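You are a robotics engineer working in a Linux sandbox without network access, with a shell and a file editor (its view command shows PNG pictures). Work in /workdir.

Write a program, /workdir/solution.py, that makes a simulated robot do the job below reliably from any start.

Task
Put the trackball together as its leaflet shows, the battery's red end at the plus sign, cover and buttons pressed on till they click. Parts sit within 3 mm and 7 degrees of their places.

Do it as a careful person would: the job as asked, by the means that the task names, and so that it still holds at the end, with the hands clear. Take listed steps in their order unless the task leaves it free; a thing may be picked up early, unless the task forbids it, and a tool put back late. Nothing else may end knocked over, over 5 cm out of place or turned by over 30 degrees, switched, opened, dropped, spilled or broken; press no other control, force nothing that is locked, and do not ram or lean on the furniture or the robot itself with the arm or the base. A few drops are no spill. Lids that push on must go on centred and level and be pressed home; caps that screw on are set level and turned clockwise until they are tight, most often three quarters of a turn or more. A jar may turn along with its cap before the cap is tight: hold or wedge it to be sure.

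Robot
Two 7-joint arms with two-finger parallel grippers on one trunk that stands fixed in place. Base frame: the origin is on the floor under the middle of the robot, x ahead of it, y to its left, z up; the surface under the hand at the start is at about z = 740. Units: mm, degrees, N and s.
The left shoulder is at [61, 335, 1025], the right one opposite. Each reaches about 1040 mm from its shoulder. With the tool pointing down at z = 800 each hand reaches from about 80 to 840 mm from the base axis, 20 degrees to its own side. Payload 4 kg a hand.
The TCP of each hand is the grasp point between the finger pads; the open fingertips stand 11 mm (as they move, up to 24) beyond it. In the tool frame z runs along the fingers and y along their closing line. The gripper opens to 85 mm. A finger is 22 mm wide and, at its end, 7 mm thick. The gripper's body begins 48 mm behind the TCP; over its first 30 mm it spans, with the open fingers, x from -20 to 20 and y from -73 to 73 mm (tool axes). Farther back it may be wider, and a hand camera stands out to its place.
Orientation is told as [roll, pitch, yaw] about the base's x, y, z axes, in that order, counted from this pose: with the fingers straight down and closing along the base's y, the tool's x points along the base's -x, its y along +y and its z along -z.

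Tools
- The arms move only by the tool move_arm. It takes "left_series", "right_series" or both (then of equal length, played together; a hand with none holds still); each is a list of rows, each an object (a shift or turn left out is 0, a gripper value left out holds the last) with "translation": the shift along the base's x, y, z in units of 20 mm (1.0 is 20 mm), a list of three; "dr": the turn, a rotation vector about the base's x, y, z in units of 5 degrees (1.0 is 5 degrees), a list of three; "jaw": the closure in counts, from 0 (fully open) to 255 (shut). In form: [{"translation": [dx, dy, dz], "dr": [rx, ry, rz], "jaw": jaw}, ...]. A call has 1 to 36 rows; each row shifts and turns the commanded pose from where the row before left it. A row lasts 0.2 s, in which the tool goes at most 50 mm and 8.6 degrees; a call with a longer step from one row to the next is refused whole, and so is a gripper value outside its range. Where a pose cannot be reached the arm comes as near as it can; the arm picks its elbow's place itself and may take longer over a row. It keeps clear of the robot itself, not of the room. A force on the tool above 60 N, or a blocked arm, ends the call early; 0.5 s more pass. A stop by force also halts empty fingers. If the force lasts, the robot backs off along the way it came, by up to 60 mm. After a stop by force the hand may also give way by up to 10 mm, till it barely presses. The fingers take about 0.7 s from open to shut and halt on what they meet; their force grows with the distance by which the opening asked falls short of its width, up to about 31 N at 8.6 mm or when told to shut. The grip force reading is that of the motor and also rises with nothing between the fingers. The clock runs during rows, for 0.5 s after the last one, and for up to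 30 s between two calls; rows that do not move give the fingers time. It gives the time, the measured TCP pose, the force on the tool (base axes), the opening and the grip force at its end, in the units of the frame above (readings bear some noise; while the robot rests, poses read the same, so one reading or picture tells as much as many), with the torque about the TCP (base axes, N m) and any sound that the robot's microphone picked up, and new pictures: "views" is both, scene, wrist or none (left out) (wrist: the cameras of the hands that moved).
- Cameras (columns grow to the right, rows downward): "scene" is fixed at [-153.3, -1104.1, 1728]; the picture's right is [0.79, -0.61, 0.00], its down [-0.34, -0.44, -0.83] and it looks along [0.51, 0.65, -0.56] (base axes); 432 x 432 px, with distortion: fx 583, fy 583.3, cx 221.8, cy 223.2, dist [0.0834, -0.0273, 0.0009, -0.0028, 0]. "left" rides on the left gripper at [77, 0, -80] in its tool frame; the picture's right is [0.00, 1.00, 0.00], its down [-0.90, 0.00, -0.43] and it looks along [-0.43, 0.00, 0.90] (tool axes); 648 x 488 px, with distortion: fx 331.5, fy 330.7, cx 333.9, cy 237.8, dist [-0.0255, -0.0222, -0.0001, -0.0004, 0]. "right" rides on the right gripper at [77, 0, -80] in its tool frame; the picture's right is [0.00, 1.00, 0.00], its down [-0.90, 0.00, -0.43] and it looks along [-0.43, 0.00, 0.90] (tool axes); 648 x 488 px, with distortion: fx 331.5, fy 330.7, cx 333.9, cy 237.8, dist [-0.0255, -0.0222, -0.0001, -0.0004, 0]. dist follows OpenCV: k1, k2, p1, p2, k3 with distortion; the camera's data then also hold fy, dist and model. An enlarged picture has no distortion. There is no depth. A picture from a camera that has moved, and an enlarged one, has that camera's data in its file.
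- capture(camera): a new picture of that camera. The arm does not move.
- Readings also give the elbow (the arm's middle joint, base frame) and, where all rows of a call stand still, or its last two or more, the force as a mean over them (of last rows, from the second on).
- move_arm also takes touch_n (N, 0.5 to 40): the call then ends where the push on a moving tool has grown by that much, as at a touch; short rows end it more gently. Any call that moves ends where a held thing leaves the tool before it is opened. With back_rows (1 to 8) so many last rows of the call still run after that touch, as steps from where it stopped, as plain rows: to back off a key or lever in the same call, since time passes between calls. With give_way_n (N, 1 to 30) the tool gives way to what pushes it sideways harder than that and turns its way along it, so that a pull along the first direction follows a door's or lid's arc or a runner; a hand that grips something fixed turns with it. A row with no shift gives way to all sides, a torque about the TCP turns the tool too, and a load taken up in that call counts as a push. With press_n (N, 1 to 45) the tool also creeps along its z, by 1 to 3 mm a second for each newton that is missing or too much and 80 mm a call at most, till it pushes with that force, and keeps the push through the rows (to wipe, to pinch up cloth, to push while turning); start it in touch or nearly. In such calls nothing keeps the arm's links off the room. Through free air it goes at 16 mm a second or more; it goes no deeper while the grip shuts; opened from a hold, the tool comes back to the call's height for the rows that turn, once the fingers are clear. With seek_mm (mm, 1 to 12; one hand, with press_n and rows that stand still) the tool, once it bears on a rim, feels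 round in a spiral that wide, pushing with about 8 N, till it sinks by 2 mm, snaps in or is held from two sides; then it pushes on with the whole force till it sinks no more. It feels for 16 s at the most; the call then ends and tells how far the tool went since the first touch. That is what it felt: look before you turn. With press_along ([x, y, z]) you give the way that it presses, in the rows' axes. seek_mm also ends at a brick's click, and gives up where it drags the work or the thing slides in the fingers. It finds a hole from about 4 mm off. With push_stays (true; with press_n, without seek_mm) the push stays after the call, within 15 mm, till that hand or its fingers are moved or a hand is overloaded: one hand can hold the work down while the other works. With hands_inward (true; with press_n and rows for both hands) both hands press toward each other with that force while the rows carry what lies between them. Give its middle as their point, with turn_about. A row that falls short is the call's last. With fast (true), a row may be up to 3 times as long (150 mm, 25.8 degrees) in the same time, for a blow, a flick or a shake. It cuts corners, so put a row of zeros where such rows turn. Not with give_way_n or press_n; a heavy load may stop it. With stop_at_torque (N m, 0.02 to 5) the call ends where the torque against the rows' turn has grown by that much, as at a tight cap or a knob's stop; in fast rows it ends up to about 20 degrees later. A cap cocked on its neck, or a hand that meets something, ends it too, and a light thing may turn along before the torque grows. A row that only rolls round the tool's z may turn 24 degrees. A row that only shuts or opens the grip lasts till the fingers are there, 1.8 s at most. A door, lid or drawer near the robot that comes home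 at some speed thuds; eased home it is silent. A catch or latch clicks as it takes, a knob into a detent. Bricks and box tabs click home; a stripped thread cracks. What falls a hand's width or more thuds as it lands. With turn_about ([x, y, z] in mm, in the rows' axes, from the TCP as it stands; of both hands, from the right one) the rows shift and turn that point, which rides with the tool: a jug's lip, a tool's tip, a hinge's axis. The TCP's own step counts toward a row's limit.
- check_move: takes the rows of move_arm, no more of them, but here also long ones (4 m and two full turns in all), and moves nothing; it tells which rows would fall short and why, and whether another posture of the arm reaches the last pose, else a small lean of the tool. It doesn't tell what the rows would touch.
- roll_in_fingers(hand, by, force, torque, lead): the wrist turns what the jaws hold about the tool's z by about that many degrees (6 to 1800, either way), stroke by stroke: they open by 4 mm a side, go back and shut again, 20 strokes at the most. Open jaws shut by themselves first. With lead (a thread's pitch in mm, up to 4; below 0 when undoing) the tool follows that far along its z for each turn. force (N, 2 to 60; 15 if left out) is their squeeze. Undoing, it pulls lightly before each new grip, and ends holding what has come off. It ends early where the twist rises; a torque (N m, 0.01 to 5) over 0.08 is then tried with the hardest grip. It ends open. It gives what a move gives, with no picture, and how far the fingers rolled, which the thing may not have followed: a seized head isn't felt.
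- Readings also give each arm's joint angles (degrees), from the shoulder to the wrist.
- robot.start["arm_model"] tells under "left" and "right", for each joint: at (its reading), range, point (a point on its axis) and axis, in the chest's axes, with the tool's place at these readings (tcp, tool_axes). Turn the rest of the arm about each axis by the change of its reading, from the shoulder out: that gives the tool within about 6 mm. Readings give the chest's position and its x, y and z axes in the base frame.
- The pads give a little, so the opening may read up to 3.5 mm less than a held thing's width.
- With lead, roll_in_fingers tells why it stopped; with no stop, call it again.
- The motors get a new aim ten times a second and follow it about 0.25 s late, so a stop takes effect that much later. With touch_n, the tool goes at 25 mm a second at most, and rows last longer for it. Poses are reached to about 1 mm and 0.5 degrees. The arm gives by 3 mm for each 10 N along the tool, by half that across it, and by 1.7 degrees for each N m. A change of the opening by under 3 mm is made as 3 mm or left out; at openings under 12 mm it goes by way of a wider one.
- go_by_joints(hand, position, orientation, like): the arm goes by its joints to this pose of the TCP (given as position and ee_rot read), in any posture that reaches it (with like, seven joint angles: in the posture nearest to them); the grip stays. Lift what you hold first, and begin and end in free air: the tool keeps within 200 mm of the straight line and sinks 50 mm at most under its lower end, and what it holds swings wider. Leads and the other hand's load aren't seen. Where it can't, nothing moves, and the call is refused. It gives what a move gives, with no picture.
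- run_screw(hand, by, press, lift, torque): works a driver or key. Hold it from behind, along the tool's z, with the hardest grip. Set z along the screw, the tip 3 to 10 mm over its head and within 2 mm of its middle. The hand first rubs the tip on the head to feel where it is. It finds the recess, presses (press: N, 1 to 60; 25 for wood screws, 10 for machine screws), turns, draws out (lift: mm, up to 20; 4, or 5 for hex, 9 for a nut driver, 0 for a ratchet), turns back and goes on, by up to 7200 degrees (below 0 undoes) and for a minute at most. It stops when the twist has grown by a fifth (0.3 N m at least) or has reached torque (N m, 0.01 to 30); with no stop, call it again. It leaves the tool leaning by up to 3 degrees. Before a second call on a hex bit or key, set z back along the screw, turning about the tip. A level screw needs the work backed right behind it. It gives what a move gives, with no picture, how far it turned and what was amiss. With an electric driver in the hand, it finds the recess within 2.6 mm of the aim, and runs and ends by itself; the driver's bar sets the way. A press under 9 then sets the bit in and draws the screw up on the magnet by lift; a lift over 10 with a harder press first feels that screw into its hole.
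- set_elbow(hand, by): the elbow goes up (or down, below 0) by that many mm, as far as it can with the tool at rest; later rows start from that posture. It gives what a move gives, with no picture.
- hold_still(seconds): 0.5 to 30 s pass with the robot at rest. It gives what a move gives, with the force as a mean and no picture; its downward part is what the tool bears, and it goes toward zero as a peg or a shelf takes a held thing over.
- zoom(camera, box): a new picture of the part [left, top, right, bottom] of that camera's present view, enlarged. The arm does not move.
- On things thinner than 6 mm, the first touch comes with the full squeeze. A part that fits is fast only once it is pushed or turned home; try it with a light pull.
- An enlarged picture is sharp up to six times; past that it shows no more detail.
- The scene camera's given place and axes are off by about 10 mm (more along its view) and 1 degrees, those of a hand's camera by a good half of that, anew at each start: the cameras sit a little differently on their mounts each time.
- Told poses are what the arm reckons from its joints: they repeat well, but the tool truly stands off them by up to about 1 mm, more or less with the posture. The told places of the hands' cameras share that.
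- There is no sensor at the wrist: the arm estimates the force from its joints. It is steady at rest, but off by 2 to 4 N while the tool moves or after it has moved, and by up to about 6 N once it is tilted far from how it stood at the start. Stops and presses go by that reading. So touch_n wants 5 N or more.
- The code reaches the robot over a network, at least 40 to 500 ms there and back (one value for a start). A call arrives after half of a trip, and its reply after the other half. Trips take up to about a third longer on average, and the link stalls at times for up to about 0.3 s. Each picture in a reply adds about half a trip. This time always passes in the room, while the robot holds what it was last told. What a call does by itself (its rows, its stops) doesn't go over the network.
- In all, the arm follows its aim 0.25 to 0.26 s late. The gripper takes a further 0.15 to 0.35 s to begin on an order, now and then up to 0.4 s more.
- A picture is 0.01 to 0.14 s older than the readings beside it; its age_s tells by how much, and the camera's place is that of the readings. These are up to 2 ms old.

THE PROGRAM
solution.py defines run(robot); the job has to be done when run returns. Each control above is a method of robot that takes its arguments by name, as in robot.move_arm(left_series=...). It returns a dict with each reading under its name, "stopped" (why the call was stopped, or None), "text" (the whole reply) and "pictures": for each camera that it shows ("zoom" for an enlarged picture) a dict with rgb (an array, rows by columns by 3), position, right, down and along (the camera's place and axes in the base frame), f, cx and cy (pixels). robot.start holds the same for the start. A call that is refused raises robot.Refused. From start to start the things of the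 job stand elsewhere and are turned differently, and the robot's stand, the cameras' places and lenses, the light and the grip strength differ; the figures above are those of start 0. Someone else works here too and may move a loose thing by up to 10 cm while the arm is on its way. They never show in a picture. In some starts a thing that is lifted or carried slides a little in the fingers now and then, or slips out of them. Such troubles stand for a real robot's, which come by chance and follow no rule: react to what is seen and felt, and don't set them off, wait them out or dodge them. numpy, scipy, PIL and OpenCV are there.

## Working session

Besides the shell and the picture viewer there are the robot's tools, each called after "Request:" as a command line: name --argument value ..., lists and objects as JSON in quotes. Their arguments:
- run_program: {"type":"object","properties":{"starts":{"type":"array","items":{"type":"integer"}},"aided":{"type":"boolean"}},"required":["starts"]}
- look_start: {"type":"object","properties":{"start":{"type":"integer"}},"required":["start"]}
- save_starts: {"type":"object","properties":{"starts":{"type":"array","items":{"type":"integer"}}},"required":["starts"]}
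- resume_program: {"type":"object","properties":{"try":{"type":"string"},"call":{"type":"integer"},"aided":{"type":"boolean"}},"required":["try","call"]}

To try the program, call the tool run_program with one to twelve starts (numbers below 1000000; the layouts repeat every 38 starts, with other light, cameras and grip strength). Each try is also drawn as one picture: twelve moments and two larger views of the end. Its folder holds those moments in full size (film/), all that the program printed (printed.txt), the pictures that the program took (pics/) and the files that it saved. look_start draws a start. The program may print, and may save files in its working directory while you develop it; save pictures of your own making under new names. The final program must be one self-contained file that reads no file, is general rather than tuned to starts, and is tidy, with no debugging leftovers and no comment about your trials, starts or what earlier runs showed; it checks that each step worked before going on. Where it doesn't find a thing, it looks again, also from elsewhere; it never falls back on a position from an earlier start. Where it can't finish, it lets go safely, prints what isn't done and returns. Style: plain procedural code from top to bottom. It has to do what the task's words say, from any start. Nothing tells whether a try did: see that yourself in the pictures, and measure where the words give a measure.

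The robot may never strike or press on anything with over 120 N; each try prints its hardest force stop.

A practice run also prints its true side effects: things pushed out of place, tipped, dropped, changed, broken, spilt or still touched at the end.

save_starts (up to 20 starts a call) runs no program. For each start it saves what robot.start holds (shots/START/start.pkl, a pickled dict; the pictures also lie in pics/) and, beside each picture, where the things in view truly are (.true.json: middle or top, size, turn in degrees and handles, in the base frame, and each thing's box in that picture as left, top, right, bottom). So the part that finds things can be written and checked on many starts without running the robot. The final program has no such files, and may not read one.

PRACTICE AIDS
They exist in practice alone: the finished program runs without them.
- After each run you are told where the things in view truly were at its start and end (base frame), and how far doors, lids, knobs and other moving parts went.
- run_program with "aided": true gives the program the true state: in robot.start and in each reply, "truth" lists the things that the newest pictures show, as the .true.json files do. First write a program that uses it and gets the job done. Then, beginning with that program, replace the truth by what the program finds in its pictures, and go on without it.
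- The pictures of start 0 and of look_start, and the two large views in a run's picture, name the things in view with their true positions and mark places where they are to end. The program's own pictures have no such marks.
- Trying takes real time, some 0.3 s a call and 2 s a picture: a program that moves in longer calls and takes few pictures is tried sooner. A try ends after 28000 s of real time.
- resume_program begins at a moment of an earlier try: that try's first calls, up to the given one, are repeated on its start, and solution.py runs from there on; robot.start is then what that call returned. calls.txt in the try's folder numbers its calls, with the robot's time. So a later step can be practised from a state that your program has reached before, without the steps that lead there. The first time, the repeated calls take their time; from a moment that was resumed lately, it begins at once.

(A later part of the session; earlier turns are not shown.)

```bash
cd /workdir/dev && cat a_geom.py c_see.py u12.py
```

```text
"""Puts the trackball together in the leaflet's order: sensor, battery, cup, cover, buttons, ball.

The hand cameras find the base and the parts by their colours, and measure them by laying their outlines onto the
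edges in the pictures. Each part is pinched, measured in the fingers, lowered by touch into its seat and looked at
again; cover and buttons are pressed till a click is heard. Whenever something is not as expected, the table is looked
over again and the step is planned anew.
"""

import functools
import itertools
import math

import cv2
import numpy as np
from scipy.ndimage import gaussian_filter
from scipy.spatial import ConvexHull
from scipy.spatial.transform import Rotation

# ---------------------------------------------------------------------------
# Poses are 4 x 4 matrices, in mm and degrees.
# ---------------------------------------------------------------------------


def shift(x=0.0, y=0.0, z=0.0):
    pose = np.eye(4)
    pose[:3, 3] = x, y, z
    return pose


def turn(x=0.0, y=0.0, z=0.0):
    """A pose that only turns, by this rotation vector."""
    pose = np.eye(4)
    pose[:3, :3] = Rotation.from_rotvec([x, y, z], degrees=True).as_matrix()
    return pose


def nudge(pose, step):
    """Shifts a pose by step[:3] and turns it about its own origin by step[3:], in its parent's axes."""
    out = turn(*step[3:]) @ pose
    out[:3, 3] = pose[:3, 3] + step[:3]
    return out


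def inverse(pose):
    return np.linalg.inv(pose)


def apply(pose, points):
    return np.asarray(points, float) @ pose[:3, :3].T + pose[:3, 3]


def step_between(start, end):
    """The step for which nudge(start, step) is end."""
    spin = Rotation.from_matrix(end[:3, :3] @ start[:3, :3].T).as_rotvec(degrees=True)
    return np.r_[end[:3, 3] - start[:3, 3], spin]


def heading(pose):
    return math.degrees(math.atan2(pose[1, 0], pose[0, 0]))


def norm(vector):
    return float(np.linalg.norm(vector))


def unit(vectors):
    return vectors / (np.linalg.norm(vectors, axis=-1, keepdims=True) + 1e-12)


# ---------------------------------------------------------------------------
# Shapes: convex solids, and points along their edges to look for in pictures.
# ---------------------------------------------------------------------------


def rounded(length, width, radius=0.0, x=0.0, y=0.0, steps=6):
    """The corners of a rectangle with rounded corners."""
    corners = []
    for quarter, (sx, sy) in enumerate([(1, 1), (-1, 1), (-1, -1), (1, -1)]):
        for angle in np.radians(90 * quarter + np.linspace(0, 90, steps + 1 if radius else 1)):
            corners.append([x + sx * (length / 2 - radius) + radius * math.cos(angle),
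                            y + sy * (width / 2 - radius) + radius * math.sin(angle)])
    return np.array(corners)


def circle(radius, x=0.0, y=0.0, steps=36):
    angles = np.arange(steps) * 2 * math.pi / steps
    return np.c_[x + radius * np.cos(angles), y + radius * np.sin(angles)]


def layers(*outlines):
    """Stacks (outline, height) pairs into a cloud of corners."""
    return np.vstack([np.c_[outline, np.full(len(outline), z)] for outline, z in outlines])


def box(x0, x1, y0, y1, z0, z1):
    return np.array([[x, y, z] for x in (x0, x1) for y in (y0, y1) for z in (z0, z1)], float)


def edge_points(a, b, face1, face2, spacing):
    count = max(1, round(norm(b - a) / spacing))
    return [np.r_[a + (b - a) * (k + 0.5) / count, unit(b - a), face1, face2] for k in range(count)]


def solid(corners, tone=None, spacing=2.0):
    """The convex hull of the corners. With a tone, its outline is looked for in pictures."""
    hull = ConvexHull(corners)
    edges = []
    for face, neighbours in enumerate(hull.neighbors if tone else []):
        for k, other in enumerate(neighbours):
            normal, other_normal = hull.equations[face, :3], hull.equations[other, :3]
            if other > face and normal @ other_normal < 0.99999:
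                a, b = corners[np.delete(hull.simplices[face], k)]
                edges += edge_points(a, b, normal, other_normal, spacing)
    return {"corners": corners[hull.vertices], "planes": np.unique(hull.equations.round(5), axis=0),
            "edges": np.reshape(edges, (-1, 12)), "tone": tone}


def marking(outline, z, tone, spacing=1.5, hole=False):
    """The border of a flat patch that faces up, or of a hole in one; the outline runs anticlockwise."""
    corners = layers((outline, z))
    up = np.array([0.0, 0.0, 1.0])
    edges = []
    for a, b in zip(corners, np.roll(corners, -1, axis=0)):
        outward = unit(np.cross(b - a, up)) * (-1 if hole else 1)
        edges += edge_points(a, b, up, unit(0.01 * outward - up), spacing)
    return {"edges": np.array(edges), "tone": tone}


def placed(pieces, pose):
    """The pieces of a shape, carried to a pose."""
    out, back = [], inverse(pose)
    for piece in pieces:
        edges = (piece["edges"].reshape(-1, 3) @ pose[:3, :3].T).reshape(-1, 12)
        edges[:, :3] += pose[:3, 3]
        out.append({"edges": edges, "tone": piece["tone"]})
        if "planes" in piece:
            out[-1].update(corners=apply(pose, piece["corners"]), planes=piece["planes"] @ back)
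    return out


def solids_of(pieces):
    return [piece for piece in pieces if "planes" in piece]


def rays_hit(pieces, starts, ends, margin=0.0):
    """Which of the segments pass through one of the solids, grown by the margin."""
    starts, ends = np.broadcast_arrays(starts, ends)
    hit = np.zeros(len(starts), bool)
    for piece in solids_of(pieces):
        normals, offsets = piece["planes"][:, :3], piece["planes"][:, 3] - margin
        a, b = starts @ normals.T + offsets, ends @ normals.T + offsets
        crossing = a / np.where(abs(a - b) < 1e-9, 1e-9, a - b)
        enter = np.where(a > 0, np.where(b > 0, 2.0, crossing), 0.0).max(axis=1, initial=0.0)
        leave = np.where((a <= 0) & (b > 0), crossing, 1.0).min(axis=1, initial=1.0)
        hit |= enter < leave
    return hit


# ---------------------------------------------------------------------------
# Pictures, and fitting shapes to the edges in them
# ---------------------------------------------------------------------------

CAMERA_ON_TOOL = shift(77, 0, -80) @ turn(y=-25.5) @ turn(z=90)

# For each tone: two ways to weigh log red, green and blue, of which one falls by about 1 or more
# on the way out of a thing of that colour.
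TONES = {"dark": [[-2.4, -2.4, 0.8]] * 2, "light": [[1.2, 1.2, 1.6]] * 2, "white": [[-8, 0, 10], [0, 0, 2]],
         "red": [[4, -4, 0]] * 2, "orange": [[5, -2.5, -2.5], [6, -8, 2]], "green": [[-6.7, 6.7, 0]] * 2,
         "blue": [[-3.3, 0, 3.3]] * 2, "grey": [[-4, -1, 4.5]] * 2}
STILL_COLOURED = {"red": 4.0, "orange": 5.3, "green": 1.5, "blue": 0.4}  # above this level the colour has not ended


def log_light(colours):
    """The logarithm of pixel values, with the highlights, which the camera squeezes, drawn out again."""
    return np.log(colours + 130 * (np.maximum(colours - 170, 0) / 85) ** 2.3 + 8)


def make_view(picture, hand, width):
    """A hand camera's picture, with the told poses of camera and tool and the opening of the fingers."""
    camera = np.eye(4)
    axes = np.array([picture["right"], picture["down"], picture["along"]], float).T
    camera[:3, :3] = Rotation.from_matrix(axes).as_matrix()
    camera[:3, 3] = picture["position"]
    return {"hand": hand, "rgb": np.ascontiguousarray(picture["rgb"]), "width": width,
            "tool": camera @ inverse(CAMERA_ON_TOOL),
            "focal": np.array([picture["f"], picture.get("fy", picture["f"])], float),
            "centre": np.array([picture["cx"], picture["cy"]], float),
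            "dist": np.array(picture.get("dist", np.zeros(5)), float)}


def camera_pose(view, mounts):
    return view["tool"] @ nudge(CAMERA_ON_TOOL, mounts[view["hand"]])


def project(view, points):
    """Pixels of points that are given in the camera's frame."""
    flat = np.clip(points[..., :2] / np.maximum(points[..., 2:], 1.0), -1.4, 1.4)
    x, y = flat[..., 0], flat[..., 1]
    k1, k2, p1, p2, k3 = view["dist"]
    r2 = x * x + y * y
    gain = 1 + r2 * (k1 + r2 * (k2 + r2 * k3))
    bent = np.stack([x * gain + 2 * p1 * x * y + p2 * (r2 + 2 * x * x),
                     y * gain + 2 * p2 * x * y + p1 * (r2 + 2 * y * y)], axis=-1)
    return bent * view["focal"] + view["centre"]


def in_picture(view, pixels, border=2.0):
    height, width = view["rgb"].shape[:2]
    return ((pixels >= border) & (pixels <= [width - 1 - border, height - 1 - border])).all(axis=-1)


def sample(image, pixels):
    """The image's values at a two-dimensional array of pixels."""
    pixels = pixels.astype(np.float32)
    return cv2.remap(image, pixels[..., 0], pixels[..., 1], cv2.INTER_LINEAR, borderMode=cv2.BORDER_REPLICATE)


def outline_in_view(view, camera, pieces, pose, blockers):
    """The points of a thing's outline that a view shows: place, pixel, outward normal, px per mm and tone."""
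    eye = apply(inverse(pose), camera[:3, 3])
    to_camera = inverse(camera) @ pose
    edges, tones, on_solid = [np.zeros((0, 12))], [], []
    for piece in pieces:
        towards = eye - piece["edges"][:, :3]
        facing = [(piece["edges"][:, k:k + 3] * towards).sum(axis=1) > 0 for k in (6, 9)]
        edges.append(piece["edges"][facing[0] != facing[1] if "planes" in piece else facing[0]])
        tones += [piece["tone"]] * len(edges[-1])
        on_solid += ["planes" in piece] * len(edges[-1])
    edges, tones, on_solid = np.vstack(edges), np.array(tones, str), np.array(on_solid, bool)
    points, towards = edges[:, :3], unit(eye - edges[:, :3])
    outward = unit(np.cross(edges[:, 3:6], towards))
    outward *= np.sign((outward * (edges[:, 6:9] + edges[:, 9:12])).sum(axis=1))[:, None]
    local = apply(to_camera, points)
    pixels = project(view, local)
    along = project(view, apply(to_camera, points + 0.1 * edges[:, 3:6])) - pixels
    normals = unit(np.c_[along[:, 1], -along[:, 0]])
    normals *= np.sign(((project(view, apply(to_camera, points + outward)) - pixels) * normals).sum(axis=1))[:, None]
    scale = view["focal"][0] / np.maximum(local[:, 2], 1.0)
    keep = in_picture(view, pixels, 4.0) & (local[:, 2] > 30) & (np.linalg.norm(along, axis=1) > 0.03 * scale)
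    beside = points + 0.5 * outward
    for piece in solids_of(pieces):
        same = (on_solid & (tones == piece["tone"]))[keep, None]
        keep[keep] = ~rays_hit([piece], (beside + towards * 0.6)[keep] - 80 * same * towards[keep], eye, -0.1)
    keep[keep] = ~rays_hit(blockers, apply(pose, points + 2.0 * towards)[keep], camera[:3, 3], 0.7)
    return {"points": points[keep], "pixels": pixels[keep], "normals": normals[keep], "scale": scale[keep],
            "tones": tones[keep]}


def find_edges(view, outline, reach):
    """Looks along each outline normal, up to reach mm, for the step in its tone.

    Gives offsets (px), weights, and whether there is light enough to see an edge.
    """
    count = len(outline["pixels"])
    if not count:
        return np.zeros(0), np.zeros(0), np.zeros(0, bool)
    if "smooth" not in view:
        view["smooth"] = cv2.GaussianBlur(view["rgb"].astype(np.float32), (0, 0), 0.7)
    half = 12
    spacing = np.maximum(reach * outline["scale"] / half, 0.45)
    along = np.arange(-half - 4, half + 5) * spacing[:, None]
    normals = outline["normals"]
    line = outline["pixels"][:, None] + along[..., None] * normals[:, None]
    tangent = (np.c_[-normals[:, 1], normals[:, 0]] * np.clip(0.3 * outline["scale"], 0.5, 2.0)[:, None])[:, None]
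    colours = np.mean([sample(view["smooth"], line + k * tangent) for k in (-2, -1, 0, 1, 2)], axis=0)
    level = np.einsum("nkc,nwc->nkw", log_light(colours), np.array([TONES[tone] for tone in outline["tones"]]))
    before = (level[:, :-8] + level[:, 1:-7] + level[:, 2:-6]) / 3
    beyond = (level[:, 6:-2] + level[:, 7:-1] + level[:, 8:]) / 3
    ended = level[:, 8:, :1] < np.array([STILL_COLOURED.get(tone, np.inf) for tone in outline["tones"]])[:, None, None]
    drop = (before - beyond) * ended
    merit = (np.minimum(drop, 4) + 0.8 * (level[:, 3:-5] - level[:, 5:-3]) * ended).max(axis=2)
    distance = abs(along[:, 4:-4]) / np.maximum(reach * outline["scale"], 2.0)[:, None]
    best = np.argmax(np.where(distance <= 1, merit * (1 - 0.3 * distance ** 2), -9), axis=1)
    rows = np.arange(count)
    # The edge lies where the light is half way between those of its two sides.
    window = colours[rows[:, None], best[:, None] + np.arange(9)] ** 2.2
    inside, outside = window[:, :2].mean(axis=1), window[:, -2:].mean(axis=1)
    contrast = inside - outside
    share = ((window - outside[:, None]) * contrast[:, None]).sum(axis=2)
    share /= ((contrast ** 2).sum(axis=1) + 1e-6)[:, None]
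    offsets = (best - half + np.clip(share, 0, 1).sum(axis=1) - 4.5) * spacing
    return offsets, np.clip(drop[rows, best].max(axis=1) - 0.6, 0, 1), colours[:, half:-half].max(axis=(1, 2)) > 25


def fit(terms, start, sigma, reaches):
    """Finds the parameters that lay outlines onto the edges in pictures.

    A term is (view, pieces, poses, blockers), where poses(parameters) gives the camera's and the thing's pose.
    Gives the parameters, and for each term the number of outline points in view and of those that lie on an edge.
    """
    start, sigma = np.array(start, float), np.array(sigma, float)
    params, counts = start.copy(), []
    for reach in reaches:
        slopes, misses, weights, lights, scales = [], [], [], [], []
        for view, pieces, poses, blockers in terms:
            camera, pose = poses(params)
            outline = outline_in_view(view, camera, pieces, pose, blockers)
            offsets, found, lit = find_edges(view, outline, reach)
            columns = []
            for delta in np.eye(len(params)) * 0.01:
                camera, pose = poses(params + delta)
                moved = project(view, apply(inverse(camera) @ pose, outline["points"])) - outline["pixels"]
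                columns.append((moved * outline["normals"]).sum(axis=1) / outline["scale"] / 0.01)
            slopes.append(np.array(columns).T * sigma)
            misses.append(offsets / outline["scale"])
            weights.append(found)
            scales.append(outline["scale"])
            lights.append(lit)
        slopes, misses, weights, scales = np.vstack(slopes), *map(np.concatenate, (misses, weights, scales))
        noise = np.maximum(0.15 + 0.35 / scales, 0.2 * reach)
        step = np.zeros(len(params))
        for slack in (4.0, 2.5, 1.5, 1.0, 1.0):
            trust = weights / (1 + ((misses - slopes @ step) / (slack * noise)) ** 2) ** 2 / (2 * noise) ** 2
            stiffness = slopes.T @ (slopes * trust[:, None]) + np.eye(len(params))
            step = np.linalg.solve(stiffness, slopes.T @ (trust * misses) - (params - start) / sigma)
        params = params + step * sigma
        on_edge = (weights > 0.2) & (abs(misses - slopes @ step) < 2 * noise)
        parts = np.split(on_edge, np.cumsum([len(lit) for lit in lights])[:-1])
        counts = [(int((part | lit).sum()), int(part.sum())) for part, lit in zip(parts, lights)]
    return params, np.array(counts)


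from dbg import *
import re,sys
G=loadall();G['note']=lambda *a:None;globals().update({k:v for k,v in G.items() if k[0]!='_'})
def test(run):
    V=loadviews(run);out=run
    for hand in SIDE:
        m=V[-1]['mounts'][hand]
        own=[v for v in V[:14] if v['hand']==hand]
        near=[v for v in V[14:] if v['hand']==hand and v['width']<70 and v['focal'][0]>400][:8]
        p0=fit(pad_terms(own[:3]),np.zeros(6),[5,5,8,0.3,0.3,0.3],[14,12,8,5,5])[0]
        _,c=fit(pad_terms(own),m,[0.01]*6,[1])
        p,c2=fit(pad_terms(own),m,[3,1,0.3,0.01,0.01,0.01],[6,4,2,1,1])
        out+=' | %s %s first %s share %.2f -> %s %.2f'%(hand[0],m.round(1),p0[:3].round(1),c[:,1].sum()/c[:,0].sum(),(p-m)[:2].round(1),c2[:,1].sum()/c2[:,0].sum())
    return out
if __name__=='__main__':
    from multiprocessing import Pool
    runs=[os.path.basename(p) for a in sys.argv[1:] for p in sorted(glob.glob(f'/workdir/runs/{a}*'))]
    with Pool(2) as P:
        for o in P.imap(test,runs): print(re.sub(r' +',' ',o),flush=True)
```

```bash
cd /workdir/dev && sed -n 1,400p g_job.py
```

```text
# ---------------------------------------------------------------------------
# Looking over the table
# ---------------------------------------------------------------------------

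ORDER = ["sensor", "battery", "cup", "cover", "button", "button", "ball"]

# Tool poses for the left hand (x, y, z, yaw, pitch), mirrored for the right: two rounds of looks from different places.
ROUNDS = [[(580, 300, 990, 25, 8), (620, 130, 960, 10, 6), (560, -40, 980, 0, 3)],
          [(500, 360, 960, 30, 0), (480, 160, 950, 15, 0), (470, -30, 950, 0, 0), (640, 60, 930, 20, -8),
           (690, 240, 950, 10, -5)]]


def parking(hand):
    return tool_at(380, 470 * SIDE[hand], 1050, 55 * SIDE[hand])


def route(job, hand, goal, load, width, but):
    """Tool poses up, across and down to a goal, over everything that is known to stand in the way."""
    start = tool_pose(job, hand)
    solids = surroundings(job, but) if job["base"] is not None else []
    pieces = hand_shape(round(max(opening(job, hand), width or 0))) + list(load)
    floor = max(start[2, 3], goal[2, 3])
    if not load and norm(start[:2, 3] - goal[:2, 3]) > 110:
        floor = max(floor, TABLE + 135)
    for height in floor + np.arange(0, 200, 12):
        first, last = raised(start, height - start[2, 3]), raised(goal, height - goal[2, 3])
        across = way_round(hand, first, last, job["readings"][hand + "_joint angles"][6], 15.0 if load else 35.0)
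        if all(clearance(pieces, tool, solids) > 5 for tool in across[:-1]):
            break
    rise = path_between(start, first, 0, 15.0 if load else 30.0) if height > start[2, 3] + 1 else []
    sink = path_between(last, goal, 0, 15.0 if load else 25.0) if height > goal[2, 3] + 1 else []
    return [drawn_in(hand, tool) for tool in (rise + across + sink)[:-1]] + [goal]


def travel(job, hand, goal, load=(), width=None, but=None):
    """Takes a hand to a pose, with the other one out of its way. Tells whether it arrived."""
    if job["working"] not in (hand, None):
        park(job, job["working"])
    job["working"] = hand
    for _ in range(3):
        reply = follow(job, hand, route(job, hand, goal, load, width, but), width)
        miss = step_between(tool_pose(job, hand), goal)
        note("  MISS", hand, miss, job["readings"][hand + "_joint angles"]) if norm(miss) > 3 else None
        if reply["stopped"] or norm(miss) < 3:
            return not reply["stopped"]
        if tangled(job, hand):
            swing_to_parking(job, hand)
    return False


def tangled(job, hand):
    """Whether the elbow has come down, or the wrist has flipped or is wound up."""
    joints = job["readings"][hand + "_joint angles"]
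    return abs(joints[2]) > 70 or abs(joints[4]) > 168 or joints[5] < 8 or abs(joints[6]) > 173


def swing_to_parking(job, hand):
    """Lifts a hand, and brings it to its parking place by its joints, the elbow up and the wrist unwound."""
    tool, goal = tool_pose(job, hand), parking(hand)
    if tool[2, 3] < TABLE + 180:
        move_to(job, hand, drawn_in(hand, raised(tool, 70)))
        move_to(job, hand, drawn_in(hand, shift(min(600 - tool[0, 3], 0), 0, TABLE + 220 - tool[2, 3]) @ tool))
    yaw, pitch, roll = angles_of(goal)
    try:
        command(job, "go_by_joints", hand=hand, position=goal[:3, 3].tolist(), orientation=[roll, pitch, yaw],
                like=postures(hand, goal[None])[0][0].tolist())
    except job["robot"].Refused:
        note("  go_by_joints refused", hand)
        follow(job, hand, route(job, hand, goal, (), None, None))


def park(job, hand):
    job["working"] = hand
    if not travel(job, hand, parking(hand), width=85):
        swing_to_parking(job, hand)
    job["working"] = None


def look_round(job, hand, stations):
    views = []
    for x, y, z, yaw, pitch in stations:
        travel(job, hand, tool_at(x, y * SIDE[hand], z, yaw * SIDE[hand], pitch), width=85)
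        views.append(look(job, hand))
    return views


def look_from_sides(job, hand, point, count):
    """Pictures of a point from several sides, beginning with the side that the camera is on."""
    side = SIDE[hand]
    azimuth = math.degrees(math.atan2(point[1] - 330 * side, point[0] - 60))
    stations = []
    for yaw in (30, 90, 150, 210):
        tools = [aimed_at(point, 215, azimuth + side * yaw, pitch) for pitch in (0, -10, 10, -20, 20, -30)]
        stations += [tool for tool in tools if strain(hand, [tool])[0] < 0.9
                     and clearance(hand_shape(85), tool, surroundings(job), 20) > 15][:1]
    views = []
    while stations and len(views) < count:
        rolls = postures(hand, np.array(stations))[0][:, 6]
        if travel(job, hand, stations.pop(abs(rolls - job["readings"][hand + "_joint angles"][6]).argmin()), width=85):
            views.append(look(job, hand))
    return views


def look_at_base(job, hand, count):
    return look_from_sides(job, hand, raised(job["base"], 16)[:3, 3], count)


def pad_terms(views):
    """The terms by which the finger pads in pictures tell how their camera sits, given by the first six parameters."""
    return [(view, pads, lambda params: (nudge(CAMERA_ON_TOOL, params[:6]), shift()), links)
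            for view in views for pads, links in [visible_pads(round(view["width"], 1))]]


def fit_mount(job, hand, views, base):
    """Lays base and pads onto the views. Gives the camera's mount, the base's pose and the counts of each view."""
    def poses_at(tool, params):
        return tool @ nudge(CAMERA_ON_TOOL, params[:6]), nudge(base, np.r_[params[6:8], 0, 0, 0, params[8]])

    terms = [(view, SHAPES["base"], functools.partial(poses_at, view["tool"]), placed(finger_shape(85), view["tool"]))
             for view in views]
    params, counts = fit(terms + pad_terms(views), np.r_[job["mounts"][hand], 0, 0, 0], [5, 5, 5, 1, 1, 1, 5, 5, 3],
                         [8, 6, 4, 4, 2, 2, 1, 1, 1])
    return params[:6], poses_at(shift(), params)[1], counts[:len(views)]


def calibrate(job, hand, views):
    """Finds how a camera sits on its hand, from the pads and several looks at the base. Tells whether they agree."""
    views = views + look_at_base(job, hand, 4)
    fits = [fit_mount(job, hand, views, job["base"] @ rest) for rest in RESTS["base"]]
    mount, base, counts = max(fits, key=lambda result: result[2][:, 1].sum())
    shares = [on_edge / points for points, on_edge in counts if points > 80]
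    note("calibrate", hand, mount, shares, [result[2][:, 1].sum() for result in fits])
    agreed = len(shares) >= 2 and np.median(shares) > 0.65
    if agreed:
        job["mounts"][hand], job["base"] = mount, base
        job["calibrated"].add(hand)
    return agreed


def missing(job):
    """The kinds of the parts that are still to be fitted, in the leaflet's order."""
    kinds = list(ORDER)
    for kind, _ in job["fitted"]:
        kinds.remove(kind)
    return kinds


def survey(job, thorough):
    """Looks over the table with both hands and notes where things are. Tells whether it found the base."""
    views = look_from_sides(job, job["working"], job["lost at"], 3) if job["lost at"] is not None else []
    for hand in sorted(SIDE, key=lambda hand: hand != job["working"]):
        own = look_round(job, hand, ROUNDS[0] + ROUNDS[1] * thorough)
        if hand not in job["calibrated"]:
            job["mounts"][hand] = fit(pad_terms(own), np.zeros(6), [5, 5, 8, 0.3, 0.3, 0.3], [14, 12, 8, 5, 5])[0]
        views += own
    job["leaflets"] = find_leaflet(job, views) or job["leaflets"]
    base = find_base(job, views)
    if base is None or not (job["leaflets"] or thorough):
        return False
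    job["base"], job["loose"], job["lost at"] = base, [], None
    for hand in sorted(set(SIDE) - job["calibrated"], key=lambda hand: hand != job["working"]):
        if not calibrate(job, hand, [view for view in views if view["hand"] == hand]):
            return False
    if thorough:
        views += look_at_base(job, job["working"], 3)
    if not measure_base(job, views):
        return False
    for kind in dict.fromkeys(missing(job)):
        poses = find_parts(job, kind, missing(job).count(kind), views)
        job["loose"] += [{"kind": kind, "pose": pose} for pose in poses]
    if job["work area"] is None:
        borne = [*apply(job["base"], layers((rounded(110, 118), 0))), *(part["pose"][:3, 3] for part in job["loose"])]
        job["work area"] = cv2.convexHull(np.float32(borne)[:, :2].copy())
    job["room"], job["headroom"] = map_clutter(job, views)
    note_state(job)
    return True


def measure_base(job, views, load=()):
    """Measures the base again, near where it was. Tells whether it is there."""
    others = list(load) + [piece for kind, pose in job["fitted"] for piece in placed(SHAPES[kind], job["base"] @ pose)]
    others += [piece for part in job["loose"] if not load for piece in placed(SHAPES[part["kind"]], part["pose"])]
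    unmoved = refine(job, SHAPES["base"], job["base"], views, [0.7, 0.7, 0.3, 0.1, 0.1, 0.5], [1.5, 1, 1], others)
    rough = refine(job, SHAPES["base"], job["base"], views, [3, 3, 0.3, 0.1, 0.1, 2], [6, 4], others)[0]
    moved = refine(job, SHAPES["base"], rough, views, [2, 2, 0.3, 0.1, 0.1, 1], [2, 1, 1], others)
    pose, share, count = moved if moved[1] > unmoved[1] + 0.1 else unmoved
    note("  base", step_between(job["base"], pose), share, count, "other", step_between(job["base"], moved[0])[:2], moved[1], unmoved[1])
    if share < 0.55 or count < 25:
        return bool(load) and count < 40 * share  # the load may hide too much of it to tell
    job["base"] = shift(*pose[:2, 3], TABLE) @ turn(z=heading(pose))
    return True


def measure_part(job, kind, pose, views, others):
    """A part's pose near the given one, and the share of its outline that bears it out."""
    pose = refine(job, SHAPES[kind], pose, views, [4, 4, 2, 3, 3, 6], [7, 5, 3], others)[0]
    pose, share, count = refine(job, SHAPES[kind], pose, views, [3, 3, 3, 5, 5, 4], [2.5, 2, 1.5, 1.5], others)
    return plain(kind, pose), share if count >= 15 else 0.0


def track(job, part, views):
    """Measures a loose part again; it is taken to rest level where that fits as well. Tells whether it is there."""
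    kind, others = part["kind"], surroundings(job, part)
    pose, share = measure_part(job, kind, part["pose"], views, others)
    level, level_share, _ = refine(job, SHAPES[kind], settled(kind, pose, 4.5), views,
                                   [2, 2, 0.01, 0.01, 0.01, 2], [2, 1.5, 1.5], others)
    note("  track", kind, len(views), step_between(part["pose"], pose), share, step_between(pose, level), level_share)
    if share > 0.5:
        part["pose"] = plain(kind, level) if level_share > share - 0.2 else pose
    return share > 0.5


# ---------------------------------------------------------------------------
# Taking a part and letting it go
# ---------------------------------------------------------------------------


def backed_off(tool, by):
    """The pose from which the fingers come down on either side of a part, this much higher."""
    closing = tool[:3, 1]
    way = np.array([0, 0, 1]) - closing * closing[2]
    return shift(*(way * by / way[2])) @ tool


def side_view(job, hand, hover, width):
    """A pose near the hovering one, from which the camera sees the same place at another angle."""
    solids = surroundings(job)
    for x, y in [(-60, 0), (-35, 50), (-35, -50), (0, 60), (0, -60), (35, 45), (35, -45), (60, 0)]:
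        tool = shift(*(turn(z=angles_of(hover)[0] + 180)[:3, :3] @ [x, y, 30])) @ hover
        if strain(hand, [tool])[0] < 0.9 and clearance(hand_shape(width), tool, solids, 12) > 10:
            return tool
    return drawn_in(hand, raised(hover, 60))


def roomy_opening(tool, width, solids):
    """The widest opening, up to 7 mm a side more than the part, that leaves the fingers clear."""
    least = min(clearance(finger_shape(min(width + 5, 85)), tool, solids), 3.0)
    for extra in (14, 11, 8):
        if clearance(finger_shape(min(width + extra, 85)), tool, solids) >= least - 0.01:
            return min(width + extra, 85)
    return min(width + 5, 85)


def holding(job, plan):
    """Whether the fingers still have the part. If they have closed in on it, they are first given time to shut."""
    if 4.0 < opening(job, plan["hand"]) < plan["width"] - 4.5:
        set_fingers(job, plan["hand"], 0)
    return opening(job, plan["hand"]) > 4.0


def pick(job, plan):
    """Takes a part as planned and lifts it, noting its pose in the tool's frame. Tells whether it has it."""
    part, hand, width = plan["part"], plan["hand"], plan["width"]
    kind, planned = part["kind"], part["pose"]
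    grip = inverse(planned) @ plan["start"] @ plan["grip"]
    wide = roomy_opening(planned @ grip, width, surroundings(job, part))
    travel(job, hand, side_view(job, hand, backed_off(planned @ grip, HOVER), wide), width=wide)
    views = [look(job, hand, middle_of(kind, planned), 70)]
    job["sure"] = track(job, part, views)
    if job["sure"]:
        travel(job, hand, backed_off(part["pose"] @ grip, HOVER), but=part)
        views.append(look(job, hand, middle_of(kind, part["pose"]), 50))
        job["sure"] = track(job, part, views[1:]) and track(job, part, views)
    tool = part["pose"] @ grip
    if not job["sure"]:
        job["failed grips"].append((hand, tool))
        job["vain looks"].append((kind, middle_of(kind, planned)))
    if not job["sure"] or norm(step_between(planned @ grip, tool)) > 9:
        return False
    note("  pick at", part["pose"][:3, 3], heading(part["pose"]), "open", wide, truth_of(job, kind))
    if not move_to(job, hand, backed_off(tool, 20), touch_n=10)["stopped"]:
        move_to(job, hand, tool, 10.0, touch_n=10)
    note("  down", step_between(tool, tool_pose(job, hand)))
    if norm(tool[:3, 3] - tool_pose(job, hand)[:3, 3]) < 2.5:
        set_fingers(job, hand, 0)
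        note("  closed", opening(job, hand))
        if -4.5 < opening(job, hand) - width < 2.0:
            plan["held"] = shift(*(inverse(tool_pose(job, hand)) @ tool)[:3, 3] * [1, 0, 1]) @ inverse(plan["grip"])
            measure_grip(job, plan)
            move_to(job, hand, backed_off(tool, 40), 10.0)
            if holding(job, plan):
                return True
        else:
            set_fingers(job, hand, wide)
    job["failed grips"].append((hand, tool))
    job["sure"], job["lost at"] = False, middle_of(kind, part["pose"])
    move_to(job, hand, backed_off(tool_pose(job, hand), HOVER))
    return False


def fit_held(job, plan, view, start, sigma, reaches):
    """The held part's pose in a view, and its share. Sigma runs across, along the closing line and downward."""
    kind, camera = plan["part"]["kind"], nudge(CAMERA_ON_TOOL, job["mounts"][plan["hand"]])
    downs = np.array([plan["down"], -view["tool"][2, :3]])
    slant = math.degrees(math.atan2(downs[:, 0].sum(), downs[:, 2].sum()))
    frame = shift(z=fingertip(plan["width"]) - 5) @ turn(y=slant)
    sigma = np.add(sigma, np.eye(6)[0] * sigma[2] * norm(downs[0] - downs[1]) / 2)

    def pose_at(step):
        return frame @ nudge(shift(), step) @ inverse(frame) @ start

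    pieces = [piece for piece in SHAPES[kind] if piece["tone"] != "dark" or kind == "sensor"]
    step, counts = fit([(view, pieces, lambda step: (camera, pose_at(step)), finger_shape(round(view["width"])))],
                       np.zeros(6), sigma, reaches)
    return pose_at(step), counts[0, 1] / max(counts[0, 0], 20)


def look_at_held(job, plan):
    return look(job, plan["hand"], middle_of(plan["part"]["kind"], held_pose(job, plan)), 50)


def measure_grip(job, plan):
    """Measures how a part that has just been pinched, and still rests where it was, lies between the fingers."""
    plan["down"] = -tool_pose(job, plan["hand"])[2, :3]
    if plan["part"]["kind"] != "ball":  # too glossy to measure from so near, and the cup guides it
        view = look_at_held(job, plan)
        pose, share = fit_held(job, plan, view, plan["held"], [1.5, 0.7, 0.25, 0.3, 0.4, 0.7], [2.5, 1.5, 1.5])
        note("  grip", step_between(plan["held"], pose), share, truth_of(job, plan["part"]["kind"], view["tool"] @ pose))
        if share > 0.5:
            plan["held"] = pose


def measure_held(job, plan):
    """Measures how far the held part has sunk and turned in the fingers. Tells whether it was seen there."""
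    if plan["part"]["kind"] == "ball":
        return True
    view, held = look_at_held(job, plan), plan["held"]
    pose, share = fit_held(job, plan, view, held, [0.3, 0.3, 3, 0.2, 0.3, 0.4], [5, 3, 2, 1.5, 1.5])
    note("    held first", step_between(held, pose), share)
    if share < 0.5 or norm(step_between(held, pose)[:3]) > 1.0:
        pinch = shift(z=fingertip(plan["width"]) - 5)
        for sunk, angle in [(sunk, angle) for angle in (0, -10, 10, -22, 22) for sunk in (2, 7)]:
            start = shift(*(sunk * plan["down"])) @ pinch @ turn(y=angle) @ inverse(pinch) @ held
            other, other_share = fit_held(job, plan, view, start, [0.7, 0.3, 3, 0.3, 5, 0.5], [4, 2.5, 1.5, 1.5, 1.5])
            if other_share > share + (0.06 if angle or sunk > 2 else -0.02):
                pose, share = other, other_share
    note("  held", step_between(held, pose), share, truth_of(job, plan["part"]["kind"], view["tool"] @ pose))
    plan["down"] = -view["tool"][2, :3]
    if share > 0.45 and norm(step_between(held, pose)[:3]) > 0.7:
        plan["held"] = pose
    return share > 0.45


def carry(job, plan, pose):
    """Carries the held part to a pose. Tells whether it got there with it."""
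    load = placed(SHAPES[plan["part"]["kind"]], plan["held"])
    return travel(job, plan["hand"], pose @ inverse(plan["held"]), load, but=plan["part"]) and holding(job, plan)


def held_pose(job, plan):
    return tool_pose(job, plan["hand"]) @ plan["held"]


def shift_held(job, plan, point, stride=25.0, **options):
    """Shifts the held part to a point without turning it."""
    tool = shift(*(point - held_pose(job, plan)[:3, 3])) @ tool_pose(job, plan["hand"])
    return move_to(job, plan["hand"], tool, stride, **options)


def lower(job, plan, point):
    """Lowers the held part toward a point till it touches, and takes the push off again."""
    if not shift_held(job, plan, point, 5.0, touch_n=7)["stopped"]:
        shortfall = held_pose(job, plan)[2, 3] - point[2]
        if shortfall > 1.5:
            shift_held(job, plan, held_pose(job, plan)[:3, 3] + [0, 0, shortfall])


def let_go(job, plan):
    """Opens the fingers a little and draws them up."""
    hand = plan["hand"]
    plan["part"]["pose"] = plain(plan["part"]["kind"], held_pose(job, plan))
    set_fingers(job, hand, opening(job, hand) + 5)
    move_to(job, hand, backed_off(tool_pose(job, hand), 40), 10.0)


def set_down(job, plan, goals):
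    """Sets the held part down at the handiest of the goals. Tells whether it still had it to set down."""
    hand, part = plan["hand"], plan["part"]
    tools = np.array(goals) @ inverse(plan["held"])
    distances = np.linalg.norm(tools[:, :3, 3] - tool_pose(job, hand)[:3, 3], axis=1)
    costs = stance_costs(hand, raised(tools, 3), plan["width"]) + distances / 200
    goal = goals[best_stance(job, raised(tools, 3), costs, plan["width"], surroundings(job, part))[1]]
    note("  set down", goal[:3, 3])
    if carry(job, plan, raised(goal, 35)) and measure_held(job, plan):
        carry(job, plan, raised(goal, 12))
    if holding(job, plan):
        lower(job, plan, np.r_[held_pose(job, plan)[:2, 3], goal[2, 3] - 10])
    if not holding(job, plan):
        return False
    let_go(job, plan)
    return True


def put_back(job, plan):
    """Sets the held part down where it came from, or else on a free spot."""
    part = plan["part"]
    spots = [shift(*spot) @ turn(z=angle) @ WAYSIDE_RESTS[part["kind"]][0]
             for spot in free_spots(job, part, 3) for angle in range(0, 360, 30)]
    return set_down(job, plan, [plan["start"]] * (not (spots and on_base(job, plan["start"]))) + spots)
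```

```bash
cd /workdir/dev && sed -n 401,700p g_job.py
```

```text
# ---------------------------------------------------------------------------
# Fitting a part
# ---------------------------------------------------------------------------

# This high above its seat a part is clear of it; lower than the second height, it is on its way in.
ENTRY = {"sensor": 12, "battery": 17, "cup": 9, "cover": 17, "button": 9, "ball": 16}
ENTERED = {"sensor": 5.5, "battery": 5, "cup": 5, "cover": 8, "button": 6.8, "ball": 16}
PRESS_AT = {"cover": 24, "button": 22}  # the parts that click, and the height of their tops
HIDDEN_BY = {"sensor": "cup", "battery": "cover", "cup": "ball"}
# Where to feel for the seat, along and across the part.
FEELERS = [(0, 0), (0, 0.5), (0, -0.5), (-0.8, 0), (0.8, 0), (0, 1.0), (0, -1.0), (-1.8, 0), (1.8, 0), (0, -1.8),
           (0, 1.8), (1.6, 0.8), (-1.6, 0.8), (-1.6, -0.8), (1.6, -0.8), (3.2, 0), (-3.2, 0), (0, 2.8), (0, -2.8)]


def misfit(kind, pose, seat):
    """How far a part is from a seat, in mm and in degrees."""
    spin = min((step_between(plain(kind, same), pose)[3:] for same in same_poses(kind, [seat])), key=norm)
    return norm(middle_of(kind, pose) - middle_of(kind, seat)), norm(spin[:2] if SYMMETRY[kind] > 2 else spin)


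def seat_under(job, part, distance, angle):
    """The free seat that a loose part is within this distance and angle of, or None."""
    for seat in free_seats(job, part["kind"]):
        if np.all(np.array(misfit(part["kind"], part["pose"], seat)) < [distance, angle]):
            return seat
    return None


def least_fall(job, plan, tool):
    """How far above its seat the part has to be let go for the fingers to stay clear; None if that is too far."""
    solids, most = surroundings(job, plan["part"]), MAY_FALL.get(plan["part"]["kind"], 0.0)
    if stance_costs(plan["hand"], raised(tool, most + 1.5)[None], plan["width"])[0] == np.inf:
        return None
    clear = [(fall, 1.0) for fall in np.arange(0, most + 0.6, 0.5 if most else 1.0)]
    grazing = [(most + 1.0 if most else 0.0, -1.5)]
    for fall, gap in clear + grazing:
        if clearance(hand_shape(min(plan["width"] + 5, 85)), raised(tool, fall), solids) > gap:
            return fall
    return None


def line_up(job, plan, seat):
    """Brings the held part to just above its seat, measuring part and base on the way. Tells whether all is well."""
    kind, hand = plan["part"]["kind"], plan["hand"]
    for height in (max(ENTRY[kind] + 10, TABLE + 40 - lowest(SHAPES[kind], plan["goal"])), ENTRY[kind] + 3):
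        if not (carry(job, plan, raised(job["base"] @ seat, height)) and measure_held(job, plan)):
            return False
        view = look(job, hand)
        job["sure"] = measure_base(job, [view], placed(SHAPES[kind], view["tool"] @ plan["held"]))
        if not job["sure"] or least_fall(job, plan, job["base"] @ seat @ inverse(plan["held"])) is None:
            return False
    return True


def insert(job, plan):
    """Lowers the held part into its seat, feeling around where it lands on a rim. Tells whether it went in."""
    kind, clicks = plan["part"]["kind"], job["clicks"]
    seat = inverse(job["base"]) @ plan["goal"]
    for feelers in (FEELERS[:5], FEELERS):
        if not line_up(job, plan, seat):
            return False
        goal, height = job["base"] @ seat, ENTRY[kind] - 2
        fall = least_fall(job, plan, goal @ inverse(plan["held"]))
        if norm(step_between(held_pose(job, plan), goal)[3:]) > 0.9:
            move_to(job, plan["hand"], raised(goal, ENTRY[kind] + 3) @ inverse(plan["held"]))
        for along, across in feelers:
            point = apply(goal, [along, across, 0])
            shift_held(job, plan, point + [0, 0, height + 2.5])
            note("    above", inverse(goal)[:3, :3] @ step_between(goal, held_pose(job, plan))[:3], step_between(goal, held_pose(job, plan))[3:])
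            lower(job, plan, point + [0, 0, fall or -4])
            height = held_pose(job, plan)[2, 3] - goal[2, 3]
            note("  lowered", (along, across), inverse(goal)[:3, :3] @ step_between(goal, held_pose(job, plan))[:3], "fall", fall, job["readings"][plan["hand"] + "_ft_force"])
            if not holding(job, plan):
                return False
            if height < max(ENTERED[kind], fall + 1.3) or job["clicks"] > clicks:
                return True
    return False


def pressing_pose(job, hand, part, along):
    """The tool pose at which the shut fingertips meet a part's top, this far along it from the middle."""
    point = apply(part["pose"], [along, 0, PRESS_AT[part["kind"]]])
    stances = list(itertools.product((0, 90, 180, 270), (0, 8, -8, 16, -16, 24, -24)))
    tools = np.array([tool_at(*point, heading(part["pose"]) + yaw, lean) @ shift(9 * np.sign(lean), 0, -fingertip(0))
                      for yaw, lean in stances])
    costs = stance_costs(hand, tools, 0) + [norm(step_between(tool_pose(job, hand), tool)[3:]) / 300 for tool in tools]
    costs += [1.0 + (yaw % 180 > 0) if lean else 0.0 for yaw, lean in stances]
    cost, best = best_stance(job, tools, costs, 0, surroundings(job, part))
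    return (cost, hand, tools[best])


def press(job, hand, tool, limit):
    """Presses down till a click, the force limit or a slide of the fingers, and eases off. Tells whether it clicked."""
    clicks, idle = job["clicks"], np.array(job["readings"][hand + "_ft_force"], float)
    asked, force = np.zeros(3), np.zeros(3)
    while job["clicks"] == clicks and force[2] < limit and asked[2] > -48:
        giving_way = np.sign(force[:2]) * np.maximum(abs(force[:2]) - 2.5, 0) / 4
        step = np.r_[giving_way, -4.0 if force[2] < limit - 12 else -2.5]
        reply = command(job, "move_arm", **{hand + "_series": [{"translation": (step / 20).tolist()}, {}]})
        asked, force = asked + step, reply[hand + "_ft_force"] - idle
        gone = step_between(tool, tool_pose(job, hand))
        note("    press", force, gone[:3])
        if reply["stopped"] or norm(gone[:2]) > 4 or gone[2] < -9:
            break
    command(job, "move_arm", **{hand + "_series": [{"translation": ((-asked + [0, 0, 15]) / 80).tolist()}] * 4})
    return job["clicks"] > clicks


def click_in(job, part):
    """Presses a part that lies in its seat: in the middle, then toward its ends. Tells whether it clicked."""
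    for along, limit in ((0, 33), (10, 36), (-10, 36), (0, 42)):
        options = [pressing_pose(job, hand, part, along) for hand in SIDE]
        cost, hand, tool = min(options, key=lambda option: option[0] + 1.5 * (option[1] != job["working"]))
        note("  press with", hand, cost, angles_of(tool))
        if cost < np.inf and travel(job, hand, raised(tool, 20), width=0):
            set_fingers(job, hand, 0)
            move_to(job, hand, raised(tool, 3), 10.0, touch_n=8)
            if press(job, hand, tool, limit):
                return True
    return False


def check_fitted(job, views):
    """Strikes off a fitted part that lies open and is no longer in its seat. Tells whether all are in place."""
    kinds = [kind for kind, _ in job["fitted"] if kind in HIDDEN_BY]
    covered = [kind for kind, _ in job["fitted"]]
    covered += [part["kind"] for part in job["loose"] if on_base(job, part["pose"])]
    for kind in kinds:
        if HIDDEN_BY[kind] not in covered:
            seat, rest = job["base"] @ SEATS[kind][0], [entry for entry in job["fitted"] if entry[0] != kind]
            pose, share = measure_part(job, kind, seat, views, surroundings(dict(job, fitted=rest)))
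            note("  still", kind, share, misfit(kind, pose, seat))
            if share > 0.6 and np.any(np.array(misfit(kind, pose, seat)) > [3.5, 8.0]) or 0 < share < 0.3:
                job["fitted"] = rest
                return False
    return True


def inspect(job, part=None):
    """Measures the base, a part on it and the fitted parts. Tells whether all is as thought."""
    views = look_at_base(job, job["working"] or "left", 2)
    job["sure"] = measure_base(job, views)
    if job["sure"] and part:
        part["pose"], share = measure_part(job, part["kind"], part["pose"], views, surroundings(job, part))
        note("  inspect", part["kind"], share, [misfit(part["kind"], part["pose"], job["base"] @ seat) for seat in SEATS[part["kind"]]], truth_of(job, part["kind"], part["pose"]))
        job["sure"] = share > 0.5
    job["sure"] = job["sure"] and check_fitted(job, views)
    if not job["sure"]:
        job["lost at"] = raised(job["base"], 16)[:3, 3]
    return job["sure"]


def tick_off(job, part, seat):
    job["loose"] = [other for other in job["loose"] if other is not part]
    job["fitted"].append((part["kind"], inverse(job["base"]) @ seat))


def finish(job, part, clicked=False):
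    """Checks a part that has been let go in its seat, presses it home if it clicks, and ticks it off."""
    kind, part["checked"] = part["kind"], True
    seat = seat_under(job, part, 7.0, 15.0) if clicked or inspect(job, part) else None
    if seat is None:
        return
    if kind not in PRESS_AT:
        if kind == "ball" or seat_under(job, part, 2.6, 7.0) is not None:
            tick_off(job, part, seat)
    elif clicked or click_in(job, part):
        tick_off(job, part, seat)
        inspect(job)
    else:
        inspect(job, part)


def plan_for(job, kind):
    """The best way to bring a part of a kind to its seat, or else toward it; None if there is none."""
    parts, seats = [part for part in job["loose"] if part["kind"] == kind], free_seats(job, kind)
    plans = [plan for plan in (plan_move(job, part, seats) for part in parts) if plan]
    if all(plan["cost"] > 15 for plan in plans):
        plans += [plan for plan in (plan_detour(job, part, seats) for part in parts) if plan]
    return min(plans, key=lambda plan: plan["cost"], default=None)


def move_part(job, plan):
    """Takes a part and brings it to its seat or its wayside spot; where that fails, it is set down again."""
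    if not pick(job, plan):
        return
    clicks, part = job["clicks"], plan["part"]
    if not plan["detour"] and insert(job, plan):
        let_go(job, plan)
        finish(job, part, job["clicks"] > clicks)
        return
    job["failed grips"].append((plan["hand"], plan["start"] @ plan["grip"]))
    if not (holding(job, plan) and (set_down(job, plan, [plan["goal"]]) if plan["detour"] else put_back(job, plan))):
        job["sure"], job["lost at"] = False, np.r_[held_pose(job, plan)[:2, 3], TABLE + 12]


def drag_free(job, part):
    """Draws a part that cannot be pinched where it lies a little way aside. Tells whether there was a way to try."""
    drag = plan_drag(job, part) if len(job["drags"]) < 8 else None
    note("DRAG", *([drag[0], angles_of(drag[1]), drag[2]] if drag else []))
    if drag is None:
        return False
    (hand, tool, way), middle = drag, middle_of(part["kind"], part["pose"])
    job["drags"].append((middle, way))
    if travel(job, hand, raised(tool, 12), width=0):
        set_fingers(job, hand, 0)
        if move_to(job, hand, raised(tool, -14), 5.0, touch_n=6)["stopped"]:
            move_to(job, hand, shift(*way) @ raised(tool_pose(job, hand), -1.5), 4.0, touch_n=14)
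            note("  dragged", step_between(tool, tool_pose(job, hand)), job["readings"][hand + "_ft_force"])
        move_to(job, hand, raised(tool_pose(job, hand), 30), 5.0)
    job["sure"], job["lost at"] = False, middle + way / 2
    return True


def advance(job, kind):
    """One attempt at fitting a part of a kind. Tells whether there was anything to try."""
    for part in job["loose"]:
        if part["kind"] == kind and not part.get("checked") and seat_under(job, part, 7.0, 20.0) is not None:
            finish(job, part)
            return True
    plan = plan_for(job, kind)
    note("PLAN", kind, *([plan["hand"], plan["width"], angles_of(plan["start"] @ plan["grip"]), angles_of(plan["goal"] @ plan["grip"]), inverse(plan["grip"])[:3, 3], plan["cost"], plan["detour"]] if plan else []))
    if plan is None:
        return any(drag_free(job, part) for part in job["loose"] if part["kind"] == kind)
    move_part(job, plan)
    return True


def new_job(robot):
    """All that is known and kept track of while the job is done."""
    job = {"robot": robot, "readings": dict(robot.start), "working": None, "clicks": 0,
           "calibrated": set(), "mounts": {hand: np.zeros(6) for hand in SIDE},
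           "offsets": {hand: np.zeros(6) for hand in SIDE}, "biases": {},
           "base": None, "leaflets": [], "loose": [], "fitted": [], "work area": None,
           "sure": False, "lost at": None, "failed grips": [], "vain looks": [], "drags": []}
    for hand in SIDE:
        told = make_view(robot.start["pictures"][hand], hand, 0)["tool"]
        job["biases"][hand] = told[:3, 3] - read_tool(job, hand)[:3, 3]
    return job


def run(robot):
    job = new_job(robot)
    for hand in SIDE:
        swing_to_parking(job, hand)
    fruitless = 0
    for _ in range(40):
        if not missing(job) or fruitless == 4:
            break
        surveyed = not job["sure"]
        note_round(job)
        job["sure"] = job["sure"] or survey(job, fruitless > 0)
        if job["sure"] and advance(job, missing(job)[0]):
            fruitless = 0
        else:
            job["sure"], fruitless = False, fruitless + surveyed
        note("SETBACK", missing(job)[:1]) if len(job["fitted"]) <= LOG["fitted"] else None
    if job["working"]:
        park(job, job["working"])
    print("Not fitted: " + ", ".join(missing(job)) if missing(job) else "The trackball is assembled.")
```

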